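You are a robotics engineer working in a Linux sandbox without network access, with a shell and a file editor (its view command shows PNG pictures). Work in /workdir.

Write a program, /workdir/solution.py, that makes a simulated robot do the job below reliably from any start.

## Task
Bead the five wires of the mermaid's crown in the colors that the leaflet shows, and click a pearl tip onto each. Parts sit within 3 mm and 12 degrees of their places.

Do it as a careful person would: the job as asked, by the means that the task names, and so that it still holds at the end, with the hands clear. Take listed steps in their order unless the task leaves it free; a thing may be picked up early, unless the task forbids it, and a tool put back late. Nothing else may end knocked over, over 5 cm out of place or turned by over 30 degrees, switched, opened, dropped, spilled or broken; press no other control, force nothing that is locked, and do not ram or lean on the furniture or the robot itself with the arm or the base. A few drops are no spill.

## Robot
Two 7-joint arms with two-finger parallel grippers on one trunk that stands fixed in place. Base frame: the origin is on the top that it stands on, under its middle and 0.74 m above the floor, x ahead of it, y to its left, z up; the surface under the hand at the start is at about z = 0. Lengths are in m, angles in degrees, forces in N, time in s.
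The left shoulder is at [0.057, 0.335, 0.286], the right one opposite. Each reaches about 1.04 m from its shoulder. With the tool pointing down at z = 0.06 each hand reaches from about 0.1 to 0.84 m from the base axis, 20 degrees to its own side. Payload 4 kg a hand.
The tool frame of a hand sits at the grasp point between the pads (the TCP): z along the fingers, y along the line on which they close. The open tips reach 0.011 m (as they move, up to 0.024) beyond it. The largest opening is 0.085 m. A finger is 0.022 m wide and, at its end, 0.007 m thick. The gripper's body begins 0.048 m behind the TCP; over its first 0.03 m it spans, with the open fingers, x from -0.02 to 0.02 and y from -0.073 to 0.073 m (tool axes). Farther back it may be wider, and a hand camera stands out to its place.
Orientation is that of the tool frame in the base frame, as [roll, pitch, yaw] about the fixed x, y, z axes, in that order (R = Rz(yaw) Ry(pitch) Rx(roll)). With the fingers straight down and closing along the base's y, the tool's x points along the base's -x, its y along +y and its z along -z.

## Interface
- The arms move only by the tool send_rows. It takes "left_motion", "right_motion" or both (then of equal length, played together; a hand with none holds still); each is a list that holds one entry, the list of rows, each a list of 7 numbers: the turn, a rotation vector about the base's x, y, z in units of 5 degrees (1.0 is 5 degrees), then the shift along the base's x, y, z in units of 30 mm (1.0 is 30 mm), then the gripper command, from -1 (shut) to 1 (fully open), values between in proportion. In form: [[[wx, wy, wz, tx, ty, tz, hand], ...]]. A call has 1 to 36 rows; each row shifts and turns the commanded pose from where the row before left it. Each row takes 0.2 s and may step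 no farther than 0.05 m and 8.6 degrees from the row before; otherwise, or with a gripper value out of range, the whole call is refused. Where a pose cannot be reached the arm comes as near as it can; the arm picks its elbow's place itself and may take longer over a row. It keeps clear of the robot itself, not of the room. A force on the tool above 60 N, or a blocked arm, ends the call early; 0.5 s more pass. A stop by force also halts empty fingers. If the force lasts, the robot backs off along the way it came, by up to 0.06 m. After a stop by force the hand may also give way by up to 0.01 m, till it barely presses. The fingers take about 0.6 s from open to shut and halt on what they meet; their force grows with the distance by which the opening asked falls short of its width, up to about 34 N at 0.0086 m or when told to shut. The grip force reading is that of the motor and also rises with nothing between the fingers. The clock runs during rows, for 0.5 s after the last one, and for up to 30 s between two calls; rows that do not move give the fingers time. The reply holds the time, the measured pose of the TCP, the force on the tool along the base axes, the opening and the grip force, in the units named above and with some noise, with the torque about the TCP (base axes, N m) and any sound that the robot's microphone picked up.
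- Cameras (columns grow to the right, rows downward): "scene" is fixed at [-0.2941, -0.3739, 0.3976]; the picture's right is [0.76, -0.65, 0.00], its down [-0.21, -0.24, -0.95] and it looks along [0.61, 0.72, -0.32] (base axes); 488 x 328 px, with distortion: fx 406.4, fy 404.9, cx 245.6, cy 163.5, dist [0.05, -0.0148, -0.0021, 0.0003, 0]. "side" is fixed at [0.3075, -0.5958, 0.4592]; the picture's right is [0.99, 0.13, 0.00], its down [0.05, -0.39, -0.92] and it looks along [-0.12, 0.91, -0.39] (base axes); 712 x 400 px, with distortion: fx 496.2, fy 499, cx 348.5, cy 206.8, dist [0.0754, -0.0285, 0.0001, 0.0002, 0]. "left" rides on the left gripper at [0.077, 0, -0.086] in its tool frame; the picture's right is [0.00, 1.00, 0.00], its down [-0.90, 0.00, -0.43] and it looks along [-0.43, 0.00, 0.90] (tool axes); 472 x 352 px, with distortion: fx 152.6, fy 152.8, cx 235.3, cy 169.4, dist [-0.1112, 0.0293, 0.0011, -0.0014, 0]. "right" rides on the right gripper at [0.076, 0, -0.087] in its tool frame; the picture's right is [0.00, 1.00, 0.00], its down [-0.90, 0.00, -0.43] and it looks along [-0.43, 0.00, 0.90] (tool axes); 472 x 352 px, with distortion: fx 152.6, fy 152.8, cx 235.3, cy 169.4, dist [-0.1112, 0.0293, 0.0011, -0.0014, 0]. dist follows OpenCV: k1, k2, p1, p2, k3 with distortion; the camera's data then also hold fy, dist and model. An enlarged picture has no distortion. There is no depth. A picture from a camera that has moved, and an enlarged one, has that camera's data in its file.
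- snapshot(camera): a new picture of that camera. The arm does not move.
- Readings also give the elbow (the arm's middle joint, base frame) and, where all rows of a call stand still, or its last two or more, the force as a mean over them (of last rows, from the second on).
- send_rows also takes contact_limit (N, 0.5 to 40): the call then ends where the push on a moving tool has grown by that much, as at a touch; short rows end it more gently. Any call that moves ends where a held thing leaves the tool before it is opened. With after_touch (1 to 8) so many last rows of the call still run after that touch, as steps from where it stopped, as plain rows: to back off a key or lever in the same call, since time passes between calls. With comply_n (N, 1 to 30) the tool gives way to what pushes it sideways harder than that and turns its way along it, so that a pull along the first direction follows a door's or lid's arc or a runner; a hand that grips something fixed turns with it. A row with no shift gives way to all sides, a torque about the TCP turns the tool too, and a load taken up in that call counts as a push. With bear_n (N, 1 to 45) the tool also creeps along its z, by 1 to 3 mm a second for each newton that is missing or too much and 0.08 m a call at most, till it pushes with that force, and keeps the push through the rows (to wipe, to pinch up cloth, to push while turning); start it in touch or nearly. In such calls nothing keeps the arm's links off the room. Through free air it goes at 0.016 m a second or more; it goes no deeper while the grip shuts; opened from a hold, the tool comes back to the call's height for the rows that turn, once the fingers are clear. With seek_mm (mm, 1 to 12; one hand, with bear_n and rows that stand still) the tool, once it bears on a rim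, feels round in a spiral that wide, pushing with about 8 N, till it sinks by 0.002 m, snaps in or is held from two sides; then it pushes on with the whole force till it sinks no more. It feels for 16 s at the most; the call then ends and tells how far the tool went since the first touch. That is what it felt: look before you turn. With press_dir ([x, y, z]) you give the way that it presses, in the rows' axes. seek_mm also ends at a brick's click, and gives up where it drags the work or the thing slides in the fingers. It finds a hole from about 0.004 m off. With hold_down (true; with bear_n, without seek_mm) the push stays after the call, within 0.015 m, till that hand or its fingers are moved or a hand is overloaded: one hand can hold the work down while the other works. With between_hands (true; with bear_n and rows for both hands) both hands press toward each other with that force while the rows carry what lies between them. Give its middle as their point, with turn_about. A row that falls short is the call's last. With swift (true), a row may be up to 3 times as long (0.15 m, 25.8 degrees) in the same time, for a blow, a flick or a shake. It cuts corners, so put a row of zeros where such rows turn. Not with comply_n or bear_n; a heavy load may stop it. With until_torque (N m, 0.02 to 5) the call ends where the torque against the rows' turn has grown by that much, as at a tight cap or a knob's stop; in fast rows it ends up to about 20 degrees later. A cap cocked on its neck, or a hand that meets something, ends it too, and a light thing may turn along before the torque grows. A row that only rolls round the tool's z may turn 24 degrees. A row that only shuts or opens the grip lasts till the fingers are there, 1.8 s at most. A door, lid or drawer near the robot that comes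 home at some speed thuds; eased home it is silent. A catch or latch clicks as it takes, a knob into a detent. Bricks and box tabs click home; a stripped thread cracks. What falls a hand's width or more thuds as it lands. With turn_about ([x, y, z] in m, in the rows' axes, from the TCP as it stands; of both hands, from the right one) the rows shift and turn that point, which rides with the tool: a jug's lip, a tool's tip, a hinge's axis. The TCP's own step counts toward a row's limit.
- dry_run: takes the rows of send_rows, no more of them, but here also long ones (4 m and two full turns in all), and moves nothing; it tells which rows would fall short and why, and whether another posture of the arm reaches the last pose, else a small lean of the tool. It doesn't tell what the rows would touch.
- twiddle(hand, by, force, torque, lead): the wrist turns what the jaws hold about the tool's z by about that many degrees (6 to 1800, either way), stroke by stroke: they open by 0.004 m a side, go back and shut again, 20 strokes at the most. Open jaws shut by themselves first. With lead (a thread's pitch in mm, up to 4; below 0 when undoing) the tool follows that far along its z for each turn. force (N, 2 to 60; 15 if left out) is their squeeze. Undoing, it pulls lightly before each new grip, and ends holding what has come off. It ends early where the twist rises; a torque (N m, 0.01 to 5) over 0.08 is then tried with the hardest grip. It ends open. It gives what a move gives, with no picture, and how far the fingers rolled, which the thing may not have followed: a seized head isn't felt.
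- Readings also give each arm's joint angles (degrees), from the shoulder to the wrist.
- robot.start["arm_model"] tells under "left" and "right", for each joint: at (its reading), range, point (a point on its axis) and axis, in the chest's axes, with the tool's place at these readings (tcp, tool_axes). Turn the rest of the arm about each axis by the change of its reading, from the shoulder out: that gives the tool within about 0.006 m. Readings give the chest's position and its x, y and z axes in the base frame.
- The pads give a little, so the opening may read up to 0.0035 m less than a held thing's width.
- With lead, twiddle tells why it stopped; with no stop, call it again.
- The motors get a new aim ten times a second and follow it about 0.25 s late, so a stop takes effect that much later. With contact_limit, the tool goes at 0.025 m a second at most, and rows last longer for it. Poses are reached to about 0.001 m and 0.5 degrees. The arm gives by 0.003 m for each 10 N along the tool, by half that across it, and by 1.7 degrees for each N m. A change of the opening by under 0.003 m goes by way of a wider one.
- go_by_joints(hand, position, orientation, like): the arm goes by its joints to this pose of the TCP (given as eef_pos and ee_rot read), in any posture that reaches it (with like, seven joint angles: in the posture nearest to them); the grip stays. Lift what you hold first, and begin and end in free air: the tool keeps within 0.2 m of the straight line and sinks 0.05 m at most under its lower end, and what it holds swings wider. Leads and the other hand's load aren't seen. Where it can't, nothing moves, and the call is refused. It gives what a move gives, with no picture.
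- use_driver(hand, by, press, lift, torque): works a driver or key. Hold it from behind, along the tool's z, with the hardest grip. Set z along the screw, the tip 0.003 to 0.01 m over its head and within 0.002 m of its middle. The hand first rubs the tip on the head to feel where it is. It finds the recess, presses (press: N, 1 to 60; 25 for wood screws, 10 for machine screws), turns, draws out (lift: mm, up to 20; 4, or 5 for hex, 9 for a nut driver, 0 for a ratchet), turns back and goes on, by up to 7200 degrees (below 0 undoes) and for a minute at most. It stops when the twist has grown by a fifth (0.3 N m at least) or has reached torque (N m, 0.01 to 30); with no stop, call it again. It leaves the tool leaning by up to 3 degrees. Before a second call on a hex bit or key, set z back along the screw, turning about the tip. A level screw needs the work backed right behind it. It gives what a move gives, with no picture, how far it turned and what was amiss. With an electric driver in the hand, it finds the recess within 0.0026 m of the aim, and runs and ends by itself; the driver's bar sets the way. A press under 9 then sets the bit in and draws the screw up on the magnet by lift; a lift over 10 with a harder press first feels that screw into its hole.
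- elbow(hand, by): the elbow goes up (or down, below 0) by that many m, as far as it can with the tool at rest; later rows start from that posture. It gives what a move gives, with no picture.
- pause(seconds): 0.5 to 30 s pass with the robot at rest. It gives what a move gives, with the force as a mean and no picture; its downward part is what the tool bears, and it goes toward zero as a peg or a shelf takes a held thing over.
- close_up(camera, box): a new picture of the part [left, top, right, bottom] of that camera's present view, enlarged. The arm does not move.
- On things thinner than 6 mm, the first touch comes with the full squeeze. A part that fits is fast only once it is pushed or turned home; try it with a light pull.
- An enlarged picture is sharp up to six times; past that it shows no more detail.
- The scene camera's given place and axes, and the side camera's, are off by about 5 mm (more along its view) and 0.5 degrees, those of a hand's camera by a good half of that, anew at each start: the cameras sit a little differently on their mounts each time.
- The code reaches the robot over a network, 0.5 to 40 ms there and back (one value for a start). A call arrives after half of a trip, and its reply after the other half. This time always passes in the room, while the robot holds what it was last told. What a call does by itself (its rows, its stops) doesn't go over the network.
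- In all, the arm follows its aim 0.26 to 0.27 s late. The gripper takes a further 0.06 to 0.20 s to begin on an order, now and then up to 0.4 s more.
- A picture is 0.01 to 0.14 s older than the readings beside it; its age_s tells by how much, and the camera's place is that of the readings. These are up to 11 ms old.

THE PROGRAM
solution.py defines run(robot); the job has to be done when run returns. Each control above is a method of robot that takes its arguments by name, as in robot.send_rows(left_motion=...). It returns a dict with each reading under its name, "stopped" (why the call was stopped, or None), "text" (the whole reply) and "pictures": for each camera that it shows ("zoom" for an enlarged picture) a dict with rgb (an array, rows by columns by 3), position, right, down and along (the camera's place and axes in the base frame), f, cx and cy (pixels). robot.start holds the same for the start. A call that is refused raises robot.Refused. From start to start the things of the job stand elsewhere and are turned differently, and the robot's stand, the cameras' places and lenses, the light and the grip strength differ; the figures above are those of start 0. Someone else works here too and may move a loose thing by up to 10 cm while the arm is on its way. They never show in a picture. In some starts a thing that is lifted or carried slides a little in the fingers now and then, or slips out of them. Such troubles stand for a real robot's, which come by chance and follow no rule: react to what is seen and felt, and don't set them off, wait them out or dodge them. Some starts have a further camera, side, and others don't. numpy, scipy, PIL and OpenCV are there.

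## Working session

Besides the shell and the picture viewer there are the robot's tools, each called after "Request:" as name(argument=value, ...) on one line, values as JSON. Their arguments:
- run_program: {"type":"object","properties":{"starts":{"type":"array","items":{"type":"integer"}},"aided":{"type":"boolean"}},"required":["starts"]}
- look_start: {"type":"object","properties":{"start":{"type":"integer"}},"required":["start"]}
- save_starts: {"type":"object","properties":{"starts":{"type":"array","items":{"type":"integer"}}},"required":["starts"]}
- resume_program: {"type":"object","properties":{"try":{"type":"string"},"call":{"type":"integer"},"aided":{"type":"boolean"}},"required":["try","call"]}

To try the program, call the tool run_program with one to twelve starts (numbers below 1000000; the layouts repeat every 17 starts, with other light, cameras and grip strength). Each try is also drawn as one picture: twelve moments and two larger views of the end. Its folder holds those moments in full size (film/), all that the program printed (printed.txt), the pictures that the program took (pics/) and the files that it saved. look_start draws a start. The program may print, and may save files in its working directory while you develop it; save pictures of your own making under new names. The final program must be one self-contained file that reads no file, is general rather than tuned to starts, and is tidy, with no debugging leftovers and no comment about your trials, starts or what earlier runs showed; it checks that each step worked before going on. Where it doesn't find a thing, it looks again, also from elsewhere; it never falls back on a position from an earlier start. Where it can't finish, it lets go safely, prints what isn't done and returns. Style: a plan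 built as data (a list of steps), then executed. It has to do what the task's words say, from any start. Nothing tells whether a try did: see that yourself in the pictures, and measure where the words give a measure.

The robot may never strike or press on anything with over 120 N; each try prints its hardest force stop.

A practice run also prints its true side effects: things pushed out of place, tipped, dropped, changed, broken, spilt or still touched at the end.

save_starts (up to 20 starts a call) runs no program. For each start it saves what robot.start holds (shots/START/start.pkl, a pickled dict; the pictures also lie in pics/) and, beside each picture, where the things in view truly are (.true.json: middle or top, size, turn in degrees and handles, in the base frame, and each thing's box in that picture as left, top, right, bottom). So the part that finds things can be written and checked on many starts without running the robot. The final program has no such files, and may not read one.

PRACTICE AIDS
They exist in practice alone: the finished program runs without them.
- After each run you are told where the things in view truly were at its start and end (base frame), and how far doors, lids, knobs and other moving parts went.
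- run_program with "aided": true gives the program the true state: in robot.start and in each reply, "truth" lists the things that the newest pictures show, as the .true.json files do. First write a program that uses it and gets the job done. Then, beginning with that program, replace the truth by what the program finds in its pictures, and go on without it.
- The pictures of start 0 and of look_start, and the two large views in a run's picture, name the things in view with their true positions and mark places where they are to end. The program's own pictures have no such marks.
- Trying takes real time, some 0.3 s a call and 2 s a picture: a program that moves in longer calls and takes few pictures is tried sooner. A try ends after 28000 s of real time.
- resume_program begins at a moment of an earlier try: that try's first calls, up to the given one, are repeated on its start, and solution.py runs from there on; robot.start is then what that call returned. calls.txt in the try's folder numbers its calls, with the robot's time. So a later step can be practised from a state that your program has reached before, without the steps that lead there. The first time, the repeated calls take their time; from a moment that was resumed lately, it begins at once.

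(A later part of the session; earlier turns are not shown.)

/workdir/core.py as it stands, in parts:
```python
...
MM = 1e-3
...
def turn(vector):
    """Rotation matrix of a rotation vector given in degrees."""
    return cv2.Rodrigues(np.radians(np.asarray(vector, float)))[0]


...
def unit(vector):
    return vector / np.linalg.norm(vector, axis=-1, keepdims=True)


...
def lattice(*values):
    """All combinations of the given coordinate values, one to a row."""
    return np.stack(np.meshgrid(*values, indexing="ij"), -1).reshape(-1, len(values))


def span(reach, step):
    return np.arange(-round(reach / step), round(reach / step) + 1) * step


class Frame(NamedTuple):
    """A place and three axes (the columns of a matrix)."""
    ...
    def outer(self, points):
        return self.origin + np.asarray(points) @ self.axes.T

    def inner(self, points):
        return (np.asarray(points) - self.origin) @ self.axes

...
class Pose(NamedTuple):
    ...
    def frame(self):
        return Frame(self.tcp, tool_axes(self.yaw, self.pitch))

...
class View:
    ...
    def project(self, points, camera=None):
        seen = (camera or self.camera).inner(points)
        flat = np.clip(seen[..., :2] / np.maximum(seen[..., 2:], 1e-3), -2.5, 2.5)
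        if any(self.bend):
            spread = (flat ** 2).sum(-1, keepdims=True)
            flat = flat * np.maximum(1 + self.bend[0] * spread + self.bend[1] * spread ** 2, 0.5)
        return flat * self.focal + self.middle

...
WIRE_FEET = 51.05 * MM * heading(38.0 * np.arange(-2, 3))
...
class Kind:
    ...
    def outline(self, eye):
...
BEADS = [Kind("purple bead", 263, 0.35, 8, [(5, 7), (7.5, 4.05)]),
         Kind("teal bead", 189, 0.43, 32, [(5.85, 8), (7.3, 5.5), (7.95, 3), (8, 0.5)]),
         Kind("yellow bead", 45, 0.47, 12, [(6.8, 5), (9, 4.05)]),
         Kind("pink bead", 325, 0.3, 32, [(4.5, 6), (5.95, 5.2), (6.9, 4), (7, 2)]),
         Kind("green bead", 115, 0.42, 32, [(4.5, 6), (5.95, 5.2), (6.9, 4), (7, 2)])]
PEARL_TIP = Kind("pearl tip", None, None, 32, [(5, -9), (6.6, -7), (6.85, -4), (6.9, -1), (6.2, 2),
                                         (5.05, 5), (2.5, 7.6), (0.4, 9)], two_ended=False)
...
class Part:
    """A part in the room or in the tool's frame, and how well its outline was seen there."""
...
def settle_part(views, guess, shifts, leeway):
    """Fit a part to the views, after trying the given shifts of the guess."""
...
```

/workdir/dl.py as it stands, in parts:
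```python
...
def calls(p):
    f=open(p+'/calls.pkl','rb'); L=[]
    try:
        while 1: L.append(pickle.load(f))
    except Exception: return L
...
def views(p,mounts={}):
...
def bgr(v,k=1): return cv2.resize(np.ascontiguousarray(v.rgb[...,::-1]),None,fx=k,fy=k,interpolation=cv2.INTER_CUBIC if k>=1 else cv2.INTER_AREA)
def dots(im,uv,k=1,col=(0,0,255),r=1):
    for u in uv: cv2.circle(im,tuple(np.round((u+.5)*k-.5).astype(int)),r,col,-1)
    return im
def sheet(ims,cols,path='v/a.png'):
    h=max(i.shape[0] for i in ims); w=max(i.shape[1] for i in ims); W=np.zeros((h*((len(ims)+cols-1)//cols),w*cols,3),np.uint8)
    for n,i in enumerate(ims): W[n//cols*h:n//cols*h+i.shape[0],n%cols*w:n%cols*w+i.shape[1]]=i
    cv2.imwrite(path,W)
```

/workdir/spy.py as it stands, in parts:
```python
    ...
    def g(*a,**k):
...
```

```bash
cd /workdir; grep -v "travel" runs/010_start0/out.txt | cut -c1-190 | head -120
```

```text
[0 0s] raise_arms 
[4 13s] find_crown 
[13] ELBOW {'hand': 'left', 'by': 0.02} time_s: 30.1 left_eef_pos: [0.3219, 0.1765, 0.188] left_ee_rot: [-180.0, -14.9, -101.9] left_wrist_force: [-0.1, -0.1, 0.4] left_ft_torque: [0.02, 0.0
[26 42s]    view_crown [326.3 215.4  39.5] az 171.3 s0.83 mount [ 0.44  3.86 -0.82 -0.02  0.35 -0.04]
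[26 42s] read_leaflet 
[30 47s]    read_pattern [(0, 'pu'), (1, 'te'), (2, 'ye'), (3, 'te'), (4, 'pu'), (1, 'ye'), (2, 'te'), (3, 'ye'), (1, 'pu'), (2, 'ye'), (3, 'pu'), (2, 'pi')]
[30 47s] survey_table 
[34 54s]    survey ['pe', 'pu', 'pu', 'te']
[37] ELBOW {'hand': 'left', 'by': 0.02} time_s: 58.2 left_eef_pos: [0.2857, 0.4056, 0.3514] left_ee_rot: [-179.7, 0.1, 0.2] left_wrist_force: [0.7, -0.3, -0.3] left_ft_torque: [0.03, 0.02, 0
[39 58s]    survey ['gr', 'pe', 'pe', 'pe', 'pu', 'pu', 'te', 'ye', 'ye', 'ye']
[42] ELBOW {'hand': 'left', 'by': 0.02159127485177481} time_s: 62.5 left_eef_pos: [0.1763, 0.4047, 0.349] left_ee_rot: [179.9, 0.1, 0.2] left_wrist_force: [0.2, -0.7, -0.5] left_ft_torque: [
[44 62s]    survey ['gr', 'pe', 'pe', 'pe', 'pu', 'pu', 'pu', 'te', 'te', 'ye', 'ye', 'ye']
[55] ELBOW {'hand': 'right', 'by': 0.02415540013874873} time_s: 79.3 left_eef_pos: [0.4021, 0.2614, 0.66] left_ee_rot: [180.0, -44.8, -0.1] left_wrist_force: [-0.8, 0.3, 0.6] left_ft_torque:
[59] ELBOW {'hand': 'right', 'by': 0.05048860056670801} time_s: 85.2 left_eef_pos: [0.4021, 0.2614, 0.66] left_ee_rot: [180.0, -44.8, -0.1] left_wrist_force: [0.7, -0.4, 0.4] left_ft_torque:
[63 87s]    view_crown [326.2 215.5  39.6] az 170.9 s0.87 mount [-0.13  1.39  0.65  0.01  0.15 -0.06]
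[67 95s]    survey ['gr', 'pe', 'pe', 'pe', 'pu', 'pu', 'pu', 'te', 'te', 'ye', 'ye', 'ye']
[71 98s]    survey ['gr', 'gr', 'gr', 'pe', 'pe', 'pe', 'pe', 'pe', 'pu', 'pu', 'pu', 'pu', 'te', 'te', 'te', 'ye', 'ye', 'ye']
[75 101s]    survey ['gr', 'gr', 'gr', 'pe', 'pe', 'pe', 'pe', 'pe', 'pi', 'pu', 'pu', 'pu', 'pu', 'te', 'te', 'te', 'ye', 'ye', 'ye', 'ye']
[75 101s] mount ======== purple bead wire 0
[81 108s]    measure_part 2 views purple bead at [122.9 170.7   6.8] ax [0. 0. 1.] s0.80 tilt 0 moved [-0.8  0.5 -1.2] truth purple bead err [-0.1 -0.3 -0.2]
[83 112s]    take_first the purple bead: cost 0.39 (0.123 0.171 0.026 y45 p0) w25 wire=False
[84 115s]    feel_towards lim 4 touch False off [ 0.4 -0.1 -0.8] F[-0.1, 0.0, 0.4] 
[85 116s]    set_width 0.0 -> 15.3
[87 118s]    measure_held purple bead at [-1.2  0.2 19. ] ax [-0.05 -0.03 -1.  ] s0.77 change [-1.   0.2  0.7] truth purple bead err [-0.9 -1.2 -1. ]
[89 122s]    take_first put down the purple bead: cost 0.26 (0.323 0.268 0.065 y45 p-3) w21 wire=True
[90 122s]    measure_held purple bead at [-0.5  0.2 17. ] ax [-0.01 -0.05 -1.  ] s0.60 change [ 0.7 -0.  -1.9] truth purple bead err [-0.1 -0.9 -0.7]
[92 127s]    feel_towards lim 5 touch False off [0.9 0.5 0.1] F[-0.1, 0.6, 0.8] 
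[93 129s]    set_width 22.3 -> 22.6
        on wire purple bead at [322.8 267.4  47.7] ax [0.01 0.01 1.  ] s0.79 off [0.9 1.1 1.1] truth purple bead err [0.8 0.4 0.7]
[95 131s]    sits_on True
[95 131s] mount ======== teal bead wire 1
[98] ELBOW {'hand': 'right', 'by': 0.026665068245842583} time_s: 139.1 left_eef_pos: [0.4021, 0.2614, 0.66] left_ee_rot: [180.0, -44.8, -0.1] left_wrist_force: [0.3, -0.2, 0.1] left_ft_torqu
[102 146s]    measure_part 2 views teal bead at [179.3 344.9   8.2] ax [0. 0. 1.] s0.56 tilt 0 moved [-0.1 -0.8  0.2] truth teal bead err [ 0.3 -0.1  0.2]
[105] ELBOW {'hand': 'right', 'by': 0.029047523783383156} time_s: 151.4 left_eef_pos: [0.402, 0.2614, 0.6601] left_ee_rot: [180.0, -44.8, -0.1] left_wrist_force: [0.1, 0.4, -0.3] left_ft_tor
[106 151s]    measure_part 3 views teal bead at [178.7 345.    7.6] ax [0. 0. 1.] s0.55 tilt 0 moved [-0.6 -0.8 -0.4] truth teal bead err [-0.3 -0.  -0.4]
[108 156s]    take_first the teal bead: cost 1.61 (0.179 0.345 0.028 y345 p-16) w26 wire=False
[109 159s]    feel_towards lim 4 touch False off [-0.3  1.1 -0.5] F[0.4, -0.4, -0.1] 
[110 161s]    set_width 0.0 -> 15.6
[112 162s]    measure_held teal bead at [ 5.5  0.2 19.4] ax [-0.3  -0.   -0.95] s0.57 change [-0.5  0.2  0.8] truth teal bead err [-1.4  0.4 -0.4]
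[114 166s]    take_first put down the teal bead: cost 0.73 (0.292 0.253 0.068 y15 p-17) w23 wire=True
[115 166s]    measure_held teal bead at [ 5.7  0.2 19.1] ax [-0.29 -0.01 -0.96] s0.58 change [ 0.2  0.  -0.3] truth teal bead err [-0.7 -0.5 -0.7]
[118 174s]    feel_towards lim 5 touch False off [ 0.6  0.5 -0.1] F[-0.5, -1.6, 2.7] 
[119 176s]    set_width 23.0 -> 23.2
        on wire teal bead at [291.5 253.3  45.6] ax [-0.01  0.05  1.  ] s0.54 off [ 0.1  0.4 -2. ] truth teal bead err [-1.5 -0.7 -2.4]
[121 178s]    sits_on True
[121 178s] mount ======== yellow bead wire 2
[127 185s]    measure_part 2 views yellow bead at [185.2 129.    4.4] ax [0. 0. 1.] s0.78 tilt 0 moved [-0.9  0.9 -3.6] truth yellow bead err [ 0.2  0.  -0.6]
[129 189s]    take_first the yellow bead: cost 0.25 (0.185 0.129 0.025 y90 p0) w28 wire=False
[130 192s]    feel_towards lim 4 touch False off [-0.5  0.1 -0.3] F[-0.3, 0.3, 0.0] 
[131 194s]    set_width 0.0 -> 17.8
[133 195s]    measure_held yellow bead at [-2.   0.3 22.7] ax [ 0.02 -0.02 -1.  ] s0.66 change [-2.   0.3  2. ] truth yellow bead err [-0.1 -2.3 -2.5]
[135 200s]    take_first put down the yellow bead: cost 0.18 (0.275 0.225 0.067 y90 p1) w25 wire=True
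[136 200s]    measure_held yellow bead at [-1.3  0.3 21.6] ax [-0.01 -0.01 -1.  ] s0.64 change [ 0.6  0.  -1.1] truth yellow bead err [ 0.  -1.6 -1.4]
[138 207s]    feel_towards lim 5 touch False off [ 1.  -0.3 -1.3] F[0.6, 0.7, 0.8] 
[139 209s]    set_width 24.8 -> 25.0
        on wire yellow bead at [276.6 224.9  45.2] ax [-0.01 -0.    1.  ] s0.75 off [0.8 1.3 0.6] truth yellow bead err [-0.4 -0.1  0.2]
[141 211s]    sits_on True
[141 211s] mount ======== teal bead wire 3
[147 218s]    measure_part 2 views teal bead at [398.3 -53.7  12.4] ax [0. 0. 1.] s0.62 tilt 0 moved [-1.2  0.7  4.4] truth teal bead err [ 0.3 -0.7 -0.6]
[149 222s]    take_first the teal bead: cost 0.65 (0.398 -0.054 0.030 y45 p0) w26 wire=False
[151 226s]    feel_towards lim 4 touch False off [-0.3  0.2 -0.1] F[0.4, 0.5, -0.9] 
[152 228s]    set_width 0.0 -> 15.6
[154 229s]    measure_held teal bead at [ 4.6  0.2 10.2] ax [ 0.25 -0.   -0.97] s0.54 change [ 4.6  0.2 -7.7] truth teal bead err [2.9 2.7 5.9]
[156 234s]    take_first put down the teal bead: cost 1.75 (0.278 0.185 0.097 y60 p14) w23 wire=True
[157 234s]    measure_held teal bead at [ 4.5  0.2 10.3] ax [ 0.24 -0.01 -0.97] s0.58 change [-0.1 -0.   0.1] truth teal bead err [2.1 2.8 6.8]
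[158 237s]    feel_towards lim 5 touch True off [-0.2  0.1  3.9] F[-0.2, 0.2, 0.0] 
[159 238s]    set_width 23.0 -> 23.3
        on wire teal bead at [280.4 189.6  49.1] ax [0.01 0.04 1.  ] s0.64 off [-1.1 -1.3  1.5] truth teal bead err [ 0.4 -0.4  1.1]
[161 240s]    sits_on True
[161 240s] mount ======== purple bead wire 4
[167 246s]    measure_part 2 views purple bead at [223.6  -4.7  11.2] ax [0. 0. 1.] s0.74 tilt 0 moved [ 0.9 -0.1  3.2] truth purple bead err [ 0.6 -0.7 -0.8]
[169 249s]    take_first the purple bead: cost 0.41 (0.224 -0.005 0.030 y75 p0) w25 wire=False
[170 252s]    feel_towards lim 4 touch False off [-0.  -0.1 -1.1] F[-0.4, 0.3, -0.5] 
[171 254s]    set_width 0.0 -> 15.6
[173 256s]    measure_held purple bead at [-0.6  0.2 17.3] ax [-0.02 -0.03 -1.  ] s0.69 change [-0.8  0.2 -0.6] truth purple bead err [ 0.3 -0.9 -0.9]
[175 260s]    take_first put down the purple bead: cost 0.33 (0.306 0.169 0.064 y105 p-1) w21 wire=True
[176 260s]    measure_held purple bead at [-0.4  0.2 17. ] ax [-0.03 -0.03 -1.  ] s0.67 change [ 0.2  0.  -0.3] truth purple bead err [-0.  -1.  -1.1]
[177 263s]    feel_towards lim 5 touch False off [-0.1  1.4  1.1] F[0.2, 0.2, -0.1] 
[178 265s]    set_width 21.3 -> 21.8
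        on wire purple bead at [306.2 169.2  44.7] ax [-0.05 -0.06  1.  ] s0.59 off [ 0.   0.6 -1.9] truth purple bead err [ 0.2 -0.8 -2.3]
[180 266s]    sits_on True
[180 266s] mount ======== yellow bead wire 1
[186 275s]    measure_part 2 views yellow bead at [234.1 240.1   4.8] ax [0. 0. 1.] s0.60 tilt 0 moved [-2.2  1.  -3.2] truth yellow bead err [ 0.1  0.1 -0.2]
[190 286s]    measure_part 3 views yellow bead at [233.9 240.1   4.7] ax [0. 0. 1.] s0.54 tilt 0 moved [-2.4  1.1 -3.3] truth yellow bead err [-0.1  0.1 -0.3]
[192 295s]    take_first the yellow bead: cost 0.57 (0.234 0.240 0.026 y15 p0) w28 wire=False
[194 299s]    feel_towards lim 4 touch False off [-0.4  0.2  1. ] F[0.7, -0.6, -0.2] 
[195 301s]    set_width 0.0 -> 17.5
[197 303s]    measure_held yellow bead at [-0.6  0.3 23.3] ax [-0.01  0.01 -1.  ] s0.70 change [-1.   0.3  1.3] truth yellow bead err [-0.6 -0.7 -1.9]
[199 306s]    take_first put down the yellow bead: cost 0.18 (0.292 0.254 0.084 y45 p-1) w25 wire=True
[200 306s]    measure_held yellow bead at [-0.5  0.3 23.2] ax [-0.03  0.01 -1.  ] s0.65 change [ 0.1 -0.  -0.1] truth yellow bead err [-0.7 -0.9 -1.1]
[203 313s]    feel_towards lim 5 touch False off [-1.1 -0.3 -0.2] F[0.0, -0.2, 0.2] 
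[204 315s]    set_width 24.7 -> 25.3
        on wire yellow bead at [291.2 253.4  62. ] ax [0.01 0.01 1.  ] s0.84 off [-0.2  0.5  1.4] truth yellow bead err [0.2 0.4 1. ]
[206 317s]    sits_on True
[206 317s] mount ======== teal bead wire 2
[209] ELBOW {'hand': 'right', 'by': 0.02} time_s: 325.6 left_eef_pos: [0.4021, 0.2614, 0.66] left_ee_rot: [180.0, -44.8, -0.1] left_wrist_force: [0.3, 0.3, 0.0] left_ft_torque: [0.01, 0.01, 
[215 334s]    measure_part 2 views teal bead at [515.  497.6   7.9] ax [0. 0. 1.] s0.62 tilt 0 moved [ 0.2  0.2 -0.1] truth teal bead err [-0.   0.6 -0.1]
[217 339s]    take_first the teal bead: cost 1.19 (0.515 0.498 0.028 y30 p-16) w26 wire=False
[219 343s]    feel_towards lim 4 touch False off [ 0.2 -0.3  0.8] F[0.8, 0.0, 0.8] 
[220 345s]    set_width 0.0 -> 16.1
[222 346s]    measure_held teal bead at [ 5.3 -0.5 21.4] ax [-0.29 -0.   -0.96] s0.48 change [-0.6 -0.5  1.4] truth teal bead err [-1.4 -0.1 -0.8]
[224 352s]    take_first put down the teal bead: cost 0.85 (0.277 0.224 0.080 y45 p-17) w23 wire=True
[225 352s]    measure_held teal bead at [ 4.8 -0.5 22.2] ax [-0.31  0.   -0.95] s0.54 change [-0.5  0.   0.9] truth teal bead err [-1.9 -0.7 -2.1]
[226 354s]    feel_towards lim 5 touch True off [ 0.1 -0.9 44.9] F[-0.4, -0.6, 0.9] 
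[229 359s]    feel_towards lim 5 touch True off [-0.5 -0.3 45. ] F[-0.1, -0.4, 0.4] 
[232 367s]    feel_towards lim 5 touch False off [-0.6 -0.  -0.4] F[0.5, 0.1, 0.7] 
[233 368s]    set_width 23.0 -> 23.1
        on wire teal bead at [274.9 223.   58. ] ax [ 0.02 -0.03  1.  ] s0.62 off [-0.9 -0.1  0.4] truth teal bead err [-0.1  1.  -0. ]
[235 370s]    sits_on True
[235 370s] mount ======== yellow bead wire 3
[243 385s]    measure_part 2 views yellow bead at [300.5 309.5   4.6] ax [0. 0. 1.] s0.67 tilt 0 moved [-1.  -1.5 -3.4] truth yellow bead err [ 0.5 -0.5 -0.4]
[245 391s]    take_first the yellow bead: cost 0.28 (0.300 0.309 0.026 y75 p0) w28 wire=False
[247 396s]    feel_towards lim 4 touch False off [ 0.4  0.7 -0. ] F[-0.5, -0.3, 0.3] 
[248 397s]    set_width 0.0 -> 17.6
[250 399s]    measure_held yellow bead at [-1.5  0.3 21.6] ax [ 0.  0. -1.] s0.65 change [-0.8  0.3  0.6] truth yellow bead err [ 0.3 -1.3 -0.9]
[252 404s]    take_first put down the yellow bead: cost 0.14 (0.282 0.192 0.082 y75 p0) w25 wire=True
[253 404s]    measure_held yellow bead at [-1.4  0.2 21.5] ax [ 0.01 -0.01 -1.  ] s0.64 change [ 0.1 -0.  -0. ] truth yellow bead err [-0.3 -0.7 -1.2]
[255 407s]    feel_towards lim 5 touch True off [ 0.3  0.3 31.5] F[0.1, 0.2, 0.1] 
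[258 412s]    feel_towards lim 5 touch True off [ 1.2  0.3 31.8] F[0.4, -0.9, 0.9] 
[261 419s]    feel_towards lim 5 touch False off [-1.3  0.8 -0.3] F[0.2, -0.2, 0.1] 
```

View /workdir/runs/010_start0/film.png

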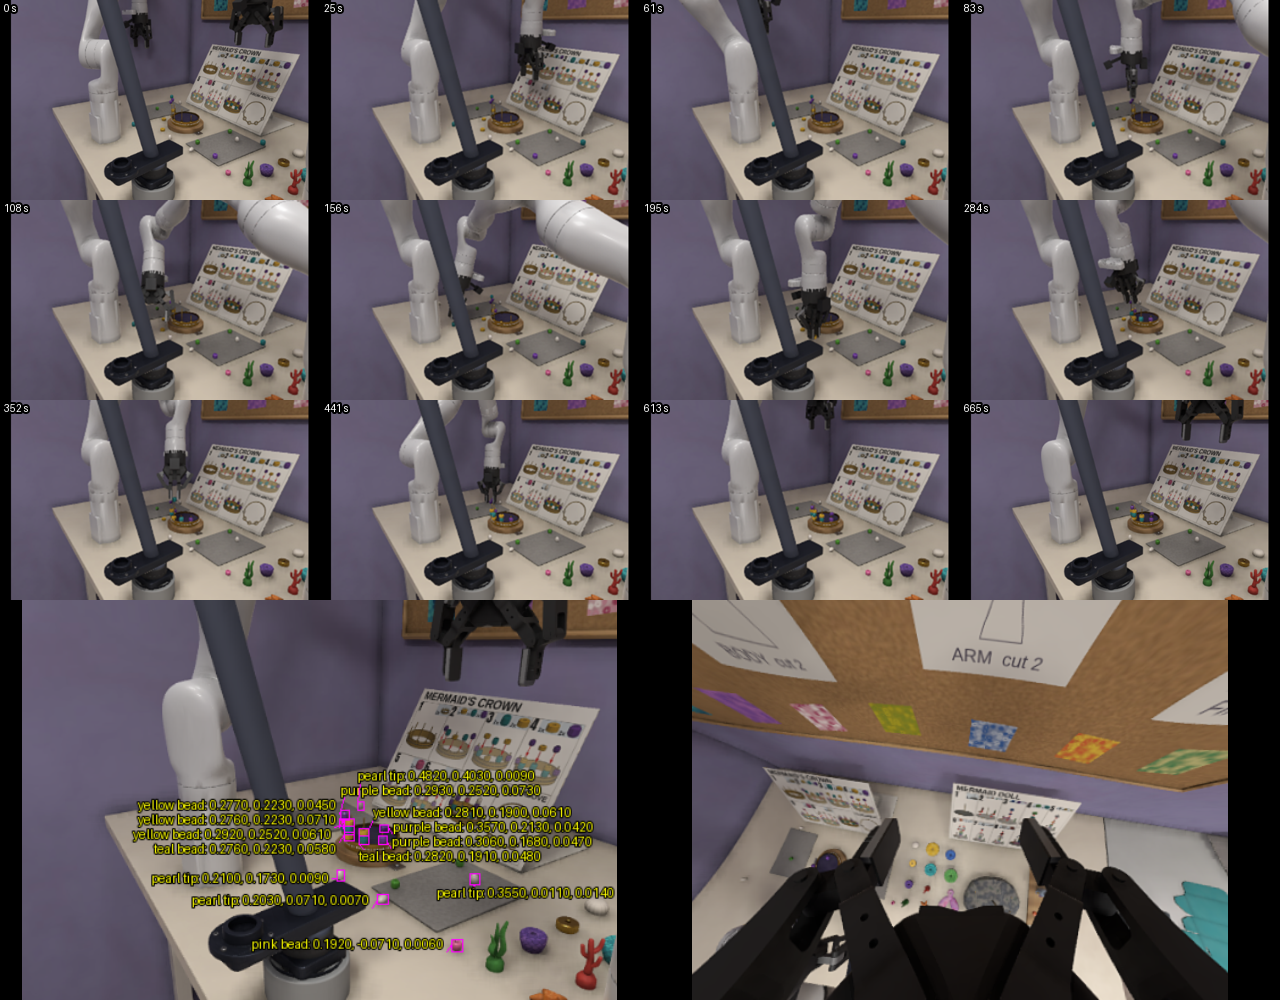

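```bash
cd /workdir && grep -v "travel" runs/010_start0/out.txt | cut -c1-150 | sed -n '121,175p'; tail -1 runs/010_start0/out.txt;  grep travel runs/010_start0/out.txt | awk 'NR%4==0' | cut -c1-130 | head -24
```

```text
[262 420s]    set_width 25.0 -> 24.9
        on wire yellow bead at [279.9 190.7  61.3] ax [0.01 0.   1.  ] s0.70 off [-1.6 -0.1  0.7] truth yellow bead err [-0.1 -0.3  0.3]
[264 422s]    sits_on True
[264 422s] mount ======== purple bead wire 1
[272 435s]    measure_part 2 views purple bead at [447.8 430.4  11.7] ax [0. 0. 1.] s0.66 tilt 0 moved [1.3 0.2 3.7] truth purple bead err [-0.2  0.4 
[274 438s]    take_first the purple bead: cost 0.59 (0.448 0.430 0.032 y30 p-8) w25 wire=False
[275 441s]    feel_towards lim 4 touch False off [-0.   1.1 -0.5] F[0.0, -0.1, -1.1] 
[276 443s]    set_width 0.0 -> 14.7
[278 444s]    measure_held purple bead at [ 2.  -0.5 19.1] ax [-0.14  0.01 -0.99] s0.66 change [-0.4 -0.5 -0.6] truth purple bead err [-0.2 -0.3 -0.3]
[280 449s]    take_first put down the purple bead: cost 0.38 (0.292 0.252 0.092 y15 p-8) w22 wire=True
[281 449s]    measure_held purple bead at [-2.5 -0.4 24.7] ax [-0.1  -0.02 -1.  ] s0.55 change [-4.4  0.   5.6] truth purple bead err [-4.8 -1.2 -5.2]
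[283 452s]    take_first put down the purple bead: cost 0.09 (0.296 0.252 0.097 y0 p-6) w22 wire=True
[284 452s]    measure_held purple bead at [-0.8 -0.5 23.1] ax [-0.17 -0.   -0.99] s0.56 change [ 1.7 -0.1 -1.6] truth purple bead err [-3.4  0.1 -4.5]
[287 458s]    feel_towards lim 5 touch True off [ 0.1  0.3 18.7] F[0.5, -0.4, 1.1] 
[288 459s]    set_width 20.9 -> 20.3
        on wire purple bead at [292.4 253.3  70.4] ax [ 0.01 -0.01  1.  ] s0.32 off [ 1.1  0.7 -2.1] truth yellow bead err [1.4 1.3 9.4]
        on wire purple bead at [291.8 251.2  70.4] ax [-0.03 -0.06  1.  ] s0.34 off [ 0.6 -1.3 -2.2] truth yellow bead err [ 0.8 -0.8  9.4]
        on wire purple bead at [291.7 251.6  71.6] ax [-0.03 -0.03  1.  ] s0.33 off [ 0.5 -1.  -0.9] truth yellow bead err [ 0.7 -0.4 10.6]
[296 468s]    sits_on False
[296 468s] recover 
[301 472s]    survey ['gr', 'gr', 'gr', 'pe', 'pe', 'pe', 'pe', 'pe', 'pi', 'pu', 'ye']
[307 479s]    measure_part 2 views purple bead at [475.6 448.7  11.1] ax [0. 0. 1.] s0.64 tilt 0 moved [1.  0.  3.1] truth purple bead err [-0.4  0.7 
[309 483s]    take_first the purple bead: cost 0.58 (0.476 0.449 0.031 y15 p-8) w25 wire=False
[310 486s]    feel_towards lim 4 touch False off [ 1.  -0.5  0.3] F[-0.4, 0.0, -0.1] 
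[311 487s]    set_width 0.0 -> 14.9
[313 489s]    measure_held purple bead at [ 1.4 -0.4 21.2] ax [-0.16 -0.   -0.99] s0.82 change [-0.6 -0.4  0.8] truth purple bead err [-0.7  0.5 -1.4]
[315 494s]    take_first put down the purple bead: cost 0.41 (0.293 0.253 0.094 y15 p-9) w21 wire=True
[316 494s]    measure_held purple bead at [ 1.8 -0.4 20.7] ax [-0.15 -0.   -0.99] s0.84 change [ 0.4  0.  -0.5] truth purple bead err [-1.1 -0.  -1.3]
[318 498s]    feel_towards lim 5 touch False off [0.2 0.7 1.2] F[0.4, -0.4, 0.4] 
[319 500s]    set_width 21.1 -> 21.4
        on wire purple bead at [292.3 252.7  71.9] ax [-0.   -0.02  1.  ] s0.81 off [ 1.1  0.1 -0.6] truth purple bead err [-0.7  0.7 -1.1]
[321 502s]    sits_on True
[321 502s] mount ======== yellow bead wire 2
[327 507s]    measure_part 2 views yellow bead at [384.7 347.1   9.8] ax [0. 0. 1.] s0.84 tilt 0 moved [ 0.2 -1.1  1.8] truth yellow bead err [-0.3  0
[329 511s]    take_first the yellow bead: cost 0.62 (0.385 0.347 0.032 y0 p-8) w28 wire=False
[331 515s]    feel_towards lim 4 touch False off [ 0.8 -1.7 -0.9] F[0.1, -0.6, -0.7] 
[332 517s]    set_width 0.0 -> 17.6
[334 518s]    measure_held yellow bead at [ 1.  -0.4 21.6] ax [-0.14 -0.02 -0.99] s0.73 change [-0.9 -0.4  0.2] truth yellow bead err [-1.1  0.6 -1.7]
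[336 522s]    take_first put down the yellow bead: cost 0.41 (0.278 0.224 0.092 y30 p-8) w25 wire=True
[337 522s]    measure_held yellow bead at [ 1.1 -0.5 21.7] ax [-0.14 -0.03 -0.99] s0.77 change [ 0.1 -0.1  0.1] truth yellow bead err [-0.7 -0.3 -1.6]
[338 526s]    feel_towards lim 5 touch False off [ 0.3 -0.2  0.8] F[-0.3, 0.0, -0.6] 
[339 528s]    set_width 25.2 -> 25.8
        on wire yellow bead at [275.8 223.4  69.7] ax [0.01 0.01 1.  ] s0.83 off [ 0.   0.3 -0.8] truth yellow bead err [-0.2  0.4 -1.3]
[341 530s]    sits_on True
[341 530s] mount ======== purple bead wire 3
[345 533s]    survey ['gr', 'gr', 'gr', 'pe', 'pe', 'pe', 'pe', 'pe', 'pi']
[349 535s]    survey ['gr', 'gr', 'gr', 'pe', 'pe', 'pe', 'pe', 'pe', 'pi']
[352] ELBOW {'hand': 'left', 'by': 0.02} time_s: 539.3 left_eef_pos: [0.1745, 0.4069, 0.3495] left_ee_rot: [180.0, 0.0, -0.2] left_wrist_force: [-1.3,
[354 539s]    survey ['gr', 'gr', 'gr', 'pe', 'pe', 'pe', 'pe', 'pe', 'pi']
[358 544s]    survey ['gr', 'gr', 'gr', 'pe', 'pe', 'pe', 'pe', 'pe', 'pi']
[362 547s]    survey ['gr', 'gr', 'gr', 'pe', 'pe', 'pe', 'pe', 'pe', 'pi']
[366 549s]    survey ['gr', 'gr', 'gr', 'pe', 'pe', 'pe', 'pe', 'pe', 'pi']
[370 554s]    survey ['gr', 'gr', 'gr', 'pe', 'pe', 'pe', 'pe', 'pe', 'pi']
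[374 557s]    survey ['gr', 'gr', 'gr', 'pe', 'pe', 'pe', 'pe', 'pe', 'pi']
[378 560s]    survey ['gr', 'gr', 'gr', 'pe', 'pe', 'pe', 'pe', 'pe', 'pi']
END calls 489 sim 664.2 wall 861.8537 cpu 69.8395 MB 141
[13 30s]    travel l (0.322 0.176 0.188 y258 p15) elbow 77 q[-30, 14, -53, 123, -4, 44, 83]
[25 42s]    travel l (0.351 0.253 0.207 y58 p20) elbow 19 q[60, 6, 28, 124, 21, 51, -103]
[42 62s]    travel l (0.176 0.405 0.349 y0 p-0) elbow 92 q[-4, -26, 13, 116, 6, 89, 16]
[55 79s]    travel r (0.326 0.218 0.155 y64 p30) elbow 70 q[48, 35, -23, 100, 41, 20, -35]
[69 98s]    travel r (0.287 0.026 0.350 y-0 p0) elbow 5 q[62, 15, 7, 81, -1, 84, -55]
[83 112s]    travel r (0.123 0.171 0.056 y45 p0) elbow 30 q[77, 43, -8, 92, 8, 44, -44]
[105 151s]    travel r (0.193 0.320 0.089 y-60 p-30) elbow 42 q[75, 49, 14, 81, -54, 43, -89]
[126 185s]    travel r (0.185 0.135 0.095 y105 p-15) elbow 15 q[77, 45, -3, 80, 9, 67, 20]
[146 218s]    travel r (0.414 -0.029 0.089 y60 p-30) elbow 25 q[50, 55, 10, 66, 0, 86, 18]
[166 246s]    travel r (0.223 0.023 0.089 y90 p-30) elbow 3 q[74, 46, 3, 87, 7, 74, 14]
[185 275s]    travel r (0.241 0.233 0.094 y-45 p-15) elbow 58 q[76, 47, 22, 79, -37, 56, -85]
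[209 326s]    travel r (0.399 -0.329 0.659 y0 p45) elbow 22 q[7, -18, 3, 70, 3, 82, -2]
[224 352s]    travel l (0.278 0.224 0.136 y45 p-17) elbow 18 q[2, 15, -7, 130, -16, 45, -41]
[245 391s]    travel r (0.300 0.308 0.057 y75 p-0) elbow 38 q[64, 66, -14, 41, 14, 73, 0]
[271 435s]    travel l (0.465 0.451 0.088 y45 p-30) elbow 26 q[-18, 49, 10, 80, -16, 79, -10]
[292 465s]    travel l (0.287 0.267 0.154 y-75 p-0) elbow 14 q[4, 5, -11, 135, 1, 39, 58]
[306 479s]    travel l (0.496 0.462 0.086 y30 p-30) elbow 41 q[-12, 55, 16, 68, -16, 88, 0]
[326 507s]    travel l (0.412 0.343 0.087 y-15 p-30) elbow 26 q[9, 44, 10, 94, 0, 71, 14]
[347 535s]    travel l (0.285 0.405 0.350 y-0 p0) elbow 34 q[4, -11, 18, 108, 3, 82, 13]
[364 549s]    travel l (0.176 0.026 0.352 y-0 p0) elbow 13 q[46, 2, -23, 95, 1, 81, -70]
[380 564s]    travel l (0.505 0.118 0.347 y0 p-0) elbow 35 q[16, 26, -16, 66, 6, 88, -30]
[396 576s]    travel l (0.216 0.315 0.351 y-0 p0) elbow 9 q[1, -21, -1, 114, 0, 87, -3]
[410 592s]    travel r (0.242 -0.287 0.089 y30 p-30) elbow 19 q[18, 31, -3, 126, 7, 52, 2]
[424 610s]    travel r (0.400 -0.331 0.659 y0 p45) elbow 34 q[12, -18, 5, 70, 6, 83, -4]
```

```bash
cd /workdir && cat > t_held.py <<'EOF'
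from dl import *
V,A,C=views('runs/010_start0',{'left':np.array([0.44e-3,3.86e-3,-0.82e-3,-0.02,0.35,-0.04]),'right':np.array([-0.13e-3,1.39e-3,0.65e-3,0.01,0.15,-0.06])})
H=[v for v in V if v.call in (87,90,112,115,133,136,154,157,222,225,278,281,284,313,250,253)]
ims=[]
for v in H:
    im=bgr(v)[66:286,106:366].copy(); cv2.putText(im,str(v.call),(3,14),0,.5,(0,0,255)); ims.append(im)
sheet(ims,4)
for i,(n,k,r) in enumerate(C):
    if n=='elbow': s=k['hand']; print(i,k['by'].__round__(3),[c[2][s+'_elbow'] for c in C[i-1:i+1]],r['text'].split('\n')[-1][:100])
EOF
python t_held.py
```

```text
13 0.02 [[0.152, 0.4078, 0.6908], [0.1443, 0.3859, 0.6925]] chest axes: [[1.0, 0.0, 0.0], [0.0, 1.0, 0.0], [0.0, 0.0, 1.0]]
37 0.02 [[-0.0268, 0.4163, 0.6911], [-0.0246, 0.3859, 0.6939]] chest axes: [[1.0, 0.0, 0.0], [0.0, 1.0, 0.0], [0.0, 0.0, 1.0]]
42 0.022 [[-0.1349, 0.4204, 0.6469], [-0.1252, 0.3196, 0.6615]] chest axes: [[1.0, 0.0, 0.0], [0.0, 1.0, 0.0], [0.0, 0.0, 1.0]]
55 0.024 [[0.2714, -0.1704, 0.6162], [0.2228, -0.152, 0.6282]] chest axes: [[1.0, 0.0, 0.0], [0.0, 1.0, 0.0], [0.0, 0.0, 1.0]]
59 0.05 [[0.3013, -0.0606, 0.5067], [0.2276, -0.0469, 0.5486]] chest axes: [[1.0, 0.0, 0.0], [0.0, 1.0, 0.0], [0.0, 0.0, 1.0]]
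98 0.027 [[0.2655, -0.0841, 0.5549], [0.1885, -0.0575, 0.5837]] chest axes: [[1.0, 0.0, 0.0], [0.0, 1.0, 0.0], [0.0, 0.0, 1.0]]
105 0.029 [[0.0791, 0.0107, 0.5325], [0.1406, -0.0215, 0.5573]] chest axes: [[1.0, 0.0, 0.0], [0.0, 1.0, 0.0], [0.0, 0.0, 1.0]]
209 0.02 [[-0.0446, -0.4274, 0.6831], [-0.0688, -0.352, 0.6841]] chest axes: [[1.0, 0.0, 0.0], [0.0, 1.0, 0.0], [0.0, 0.0, 1.0]]
352 0.02 [[-0.1325, 0.3437, 0.6588], [-0.121, 0.2914, 0.6653]] chest axes: [[1.0, 0.0, 0.0], [0.0, 1.0, 0.0], [0.0, 0.0, 1.0]]
435 0.02 [[-0.1336, 0.3567, 0.6599], [-0.126, 0.3167, 0.6653]] chest axes: [[1.0, 0.0, 0.0], [0.0, 1.0, 0.0], [0.0, 0.0, 1.0]]
```

View /workdir/v/a.png

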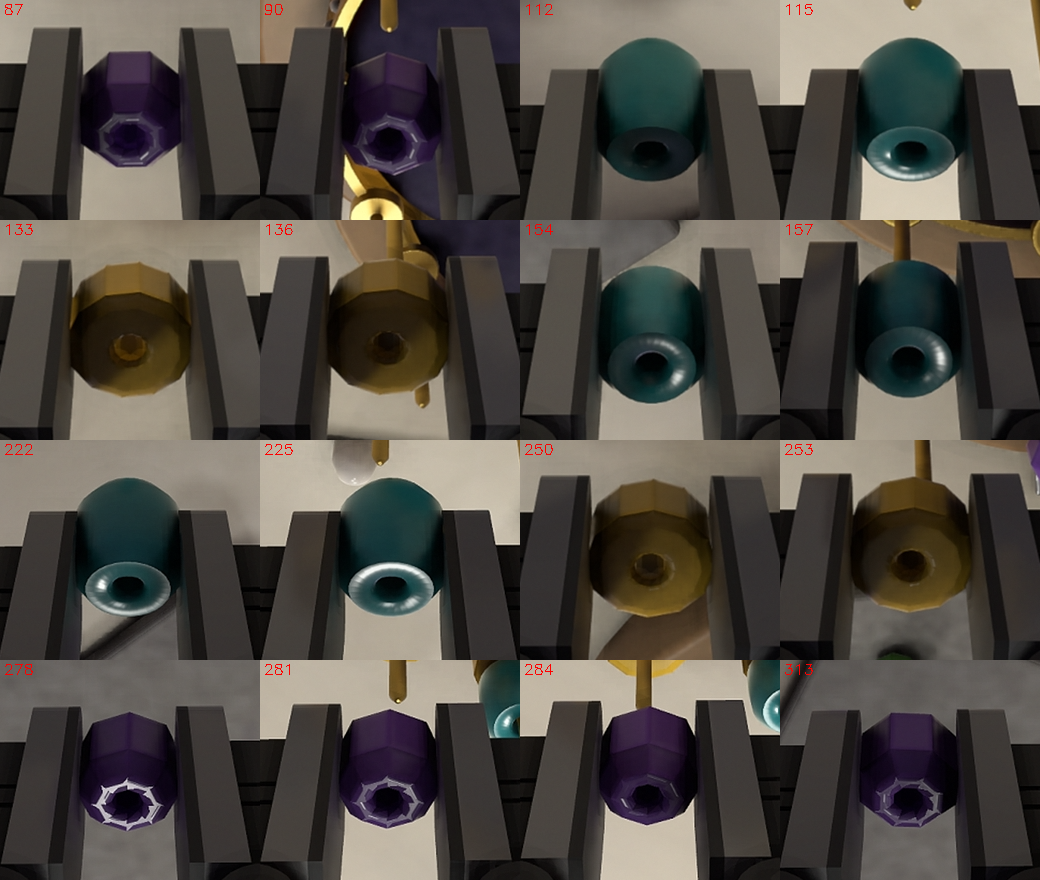

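```bash
cd /workdir && cat > t_held.py <<'EOF'
from dl import *
V,A,C=views('runs/010_start0',{'left':np.array([0.44e-3,3.86e-3,-0.82e-3,-0.02,0.35,-0.04]),'right':np.array([-0.13e-3,1.39e-3,0.65e-3,0.01,0.15,-0.06])})
K={k.name:k for k in BEADS+[PEARL_TIP]}
ims=[]
for v in V:
    if v.call not in (115,157,225,281,284,253): continue
    T=C[v.call][2]['truth']; t=min(T,key=lambda t:np.linalg.norm(np.array(t['centre'])-v.tool.origin))
    print(v.call,t['name'],v.tool.inner(t['centre'])*1e3,t['tilt'])
    k=K[t['name']]; g=Part(k,Frame(np.array(t['centre']),np.eye(3)))
    ray=unit(g.middle-v.camera.origin); sh=lattice(span(2*MM,.25*MM),span(2*MM,.25*MM),[0.])@v.camera.axes.T
    p=settle_part([v],g,sh,[.5*MM]*3+[3,3,10]); print('   ',(p.middle-g.middle)*1e3,p.score,p.tilt)
    im=bgr(v,2); im=(255*(im/255.)**.6).astype(np.uint8)
    pts,_=k.outline(p.frame.inner(v.camera.origin)); dots(im,v.project(p.frame.outer(pts)),2)
    ims.append(im[172:532,292:652])
sheet(ims,3)
EOF
python t_held.py
```

```text
115 teal bead [ 6.2249 -0.0524 18.272 ] 2
    [-0.2479 -0.3194 -0.3133] 0.5805889463956564 1.1186266470822142
157 teal bead [-0.5488 -0.2109 16.0625] 14
    [ 0.7924  0.8243 -0.2202] 0.37635432611888464 2.8136546797301762
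225 teal bead [ 5.9558  0.3881 19.7197] 1
    [-0.7868  0.3867 -0.7229] 0.47552125053969685 0.3549265334176867
253 yellow bead [-0.634   0.3138 20.3975] 0
    [-0.1004 -0.1557 -0.2742] 0.6607694838104315 1.7751761470861116
281 purple bead [ 1.7558 -0.3947 18.8367] 1
    [-0.0255  0.0904 -0.471 ] 0.7239676700382208 1.9734772378713343
284 purple bead [ 2.1926 -0.3971 18.2714] 3
    [-0.2851  0.051  -0.7625] 0.6906997695109315 2.2234633652345965
```

View /workdir/v/a.png

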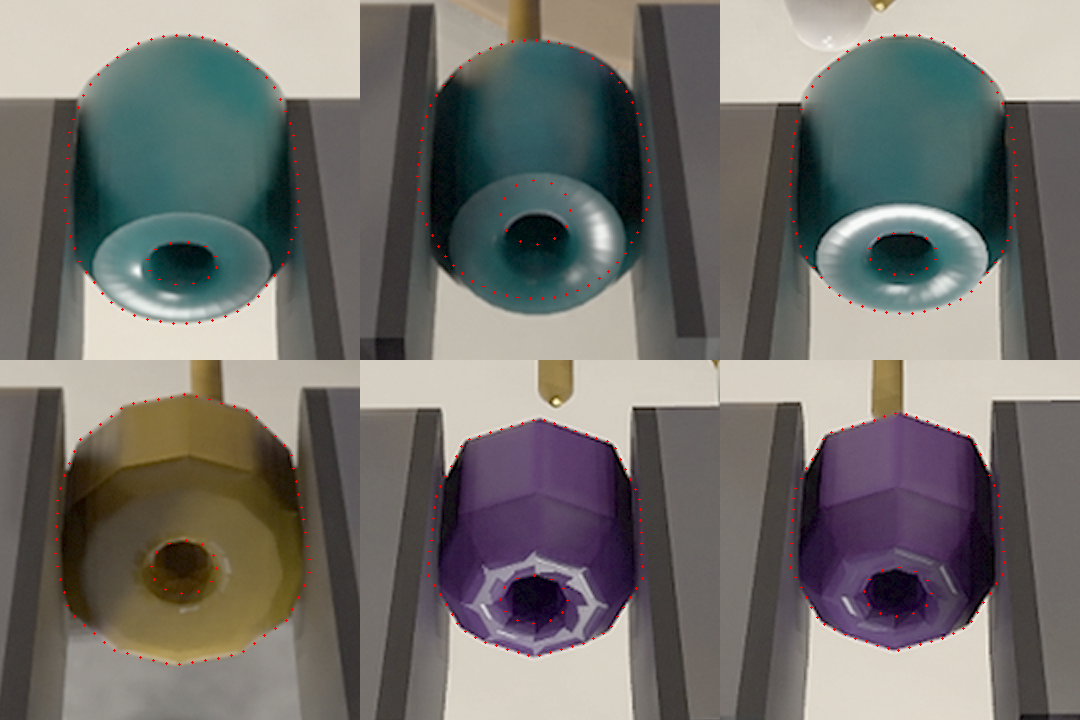

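```bash
cd /workdir && cat > t1.py <<'EOF'
from dl import *
C=calls('runs/010_start0')
for i in [*range(225,235),*range(253,264),*range(284,290)]:
    n,k,r=C[i]
    if n=='dry_run' or not r.get('truth'): continue
    s='left' if i<240 or i>270 else 'right'; p=np.array(r[s+'_eef_pos'])
    t=min(r['truth'],key=lambda t:np.linalg.norm(np.array(t['centre'])-p+[0,0,.02]))
    print(i,n[:5],np.round(p*1e3,1),r[s+'_ee_rot'],t['name'][:3],t['centre'],t['tilt'],(r.get('stopped') or '')[:20])
print(C[255][2]['text'][-420:])
f=Frame(np.array([326.2,215.5,39.6])*MM,turn([0,0,170.9])); print(f.outer(WIRE_FEET)*1e3)
EOF
python t1.py
```

```text
Traceback (most recent call last):
  File "/workdir/t1.py", line 6, in <module>
    s='left' if i<240 or i>270 else 'right'; p=np.array(r[s+'_eef_pos'])
                                                        ~^^^^^^^^^^^^^^
KeyError: 'left_eef_pos'
```

```bash
cd /workdir && sed -i "s/if n=='dry_run' or not r.get('truth'): continue/if n=='dry_run' or not r.get('truth') or 'left_eef_pos' not in r: continue/" t1.py && python t1.py
```

```text
226 send_ [277.9 223.6 125.1] [179.6, 17.0, 44.8] tea [0.278, 0.223, 0.104] 1 stopped in row 6 (le
227 send_ [276.7 224.6 134.6] [-179.9, 18.1, 45.2] tea [0.276, 0.224, 0.114] 2 
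228 send_ [279.2 225.8 135.5] [180.0, 18.6, 45.2] tea [0.279, 0.225, 0.115] 2 
229 send_ [278.6 225.5 125.2] [-179.9, 18.6, 45.2] tea [0.278, 0.225, 0.104] 2 stopped in row 6 (le
230 send_ [280.2 226.2 134.9] [-179.9, 18.1, 44.7] tea [0.28, 0.226, 0.114] 2 
231 send_ [276.6 223.1 135.3] [-179.9, 18.1, 45.2] tea [0.276, 0.223, 0.114] 2 
232 send_ [275.9 223.2  79.8] [179.6, 18.0, 45.0] tea [0.276, 0.223, 0.059] 2 
233 send_ [275.9 223.2  79.8] [179.6, 18.0, 45.0] tea [0.275, 0.222, 0.058] 0 
234 send_ [275.6 223.3 134.9] [-179.9, 18.1, 45.2] tea [0.275, 0.222, 0.058] 0 
254 send_ [281.9 191.9 123.5] [-179.9, -1.0, 74.9] yel [0.282, 0.192, 0.103] 1 
255 send_ [281.9 192.3 113.7] [-179.9, -0.9, 74.9] yel [0.282, 0.192, 0.093] 1 stopped in row 7 (ri
256 send_ [281.5 192.  123.2] [179.7, -0.8, 75.4] yel [0.282, 0.192, 0.103] 1 
257 send_ [282.2 193.8 123. ] [-179.8, -1.0, 74.9] yel [0.282, 0.194, 0.102] 1 
258 send_ [283.2 194.  114. ] [-179.8, -0.9, 74.9] yel [0.283, 0.194, 0.093] 1 stopped in row 7 (ri
259 send_ [282.3 192.6 123.4] [179.7, -0.7, 74.9] yel [0.282, 0.192, 0.103] 1 
260 send_ [281.6 190.6 123.2] [-179.8, -0.9, 74.9] yel [0.281, 0.19, 0.103] 1 
261 send_ [279.8 191.1  81.9] [179.7, -0.7, 74.9] yel [0.28, 0.191, 0.061] 1 
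262 send_ [279.7 191.   81.7] [179.7, -0.7, 74.9] yel [0.28, 0.191, 0.061] 0 
263 send_ [280.7 191.1 123.1] [-179.8, -0.8, 74.9] yel [0.28, 0.191, 0.061] 0 
285 send_ [295.6 251.  125.9] [-179.6, 9.6, -0.2] pur [0.295, 0.251, 0.107] 1 
286 send_ [296.5 251.8 125.9] [179.7, 9.5, 0.2] pur [0.295, 0.252, 0.107] 2 
287 send_ [295.9 252.3 113.8] [179.7, 9.5, 0.2] pur [0.295, 0.252, 0.095] 2 stopped in row 7 (le
288 send_ [296.  252.3 113.7] [-180.0, 9.9, 0.2] yel [0.291, 0.252, 0.061] 0 
289 send_ [296.  252.4 143.5] [180.0, 9.7, 0.3] yel [0.291, 0.252, 0.061] 0 
joint angles: [57.0, 46.0, -18.1, 76.5, 14.9, 58.9, -2.5]
right_elbow: [0.2309, -0.0791, 0.58]
right joints allow a turn about the tool's z of: [220.0, -210.0]
chest position: [0.0, 0.0, 0.2859]
chest axes: [[1.0, 0.0, 0.0], [0.0, 1.0, 0.0], [0.0, 0.0, 1.0]]
stopped in row 7 (right hand): the force on the tool changed by as much as was asked; the commanded pose now lies on the row's line, as far along as the tool got
[[321.8395 266.3634  39.6   ]
 [291.4492 252.8963  39.6   ]
 [275.7925 223.574   39.6   ]
 [281.5075 190.8284  39.6   ]
 [306.1712 168.5431  39.6   ]]
```

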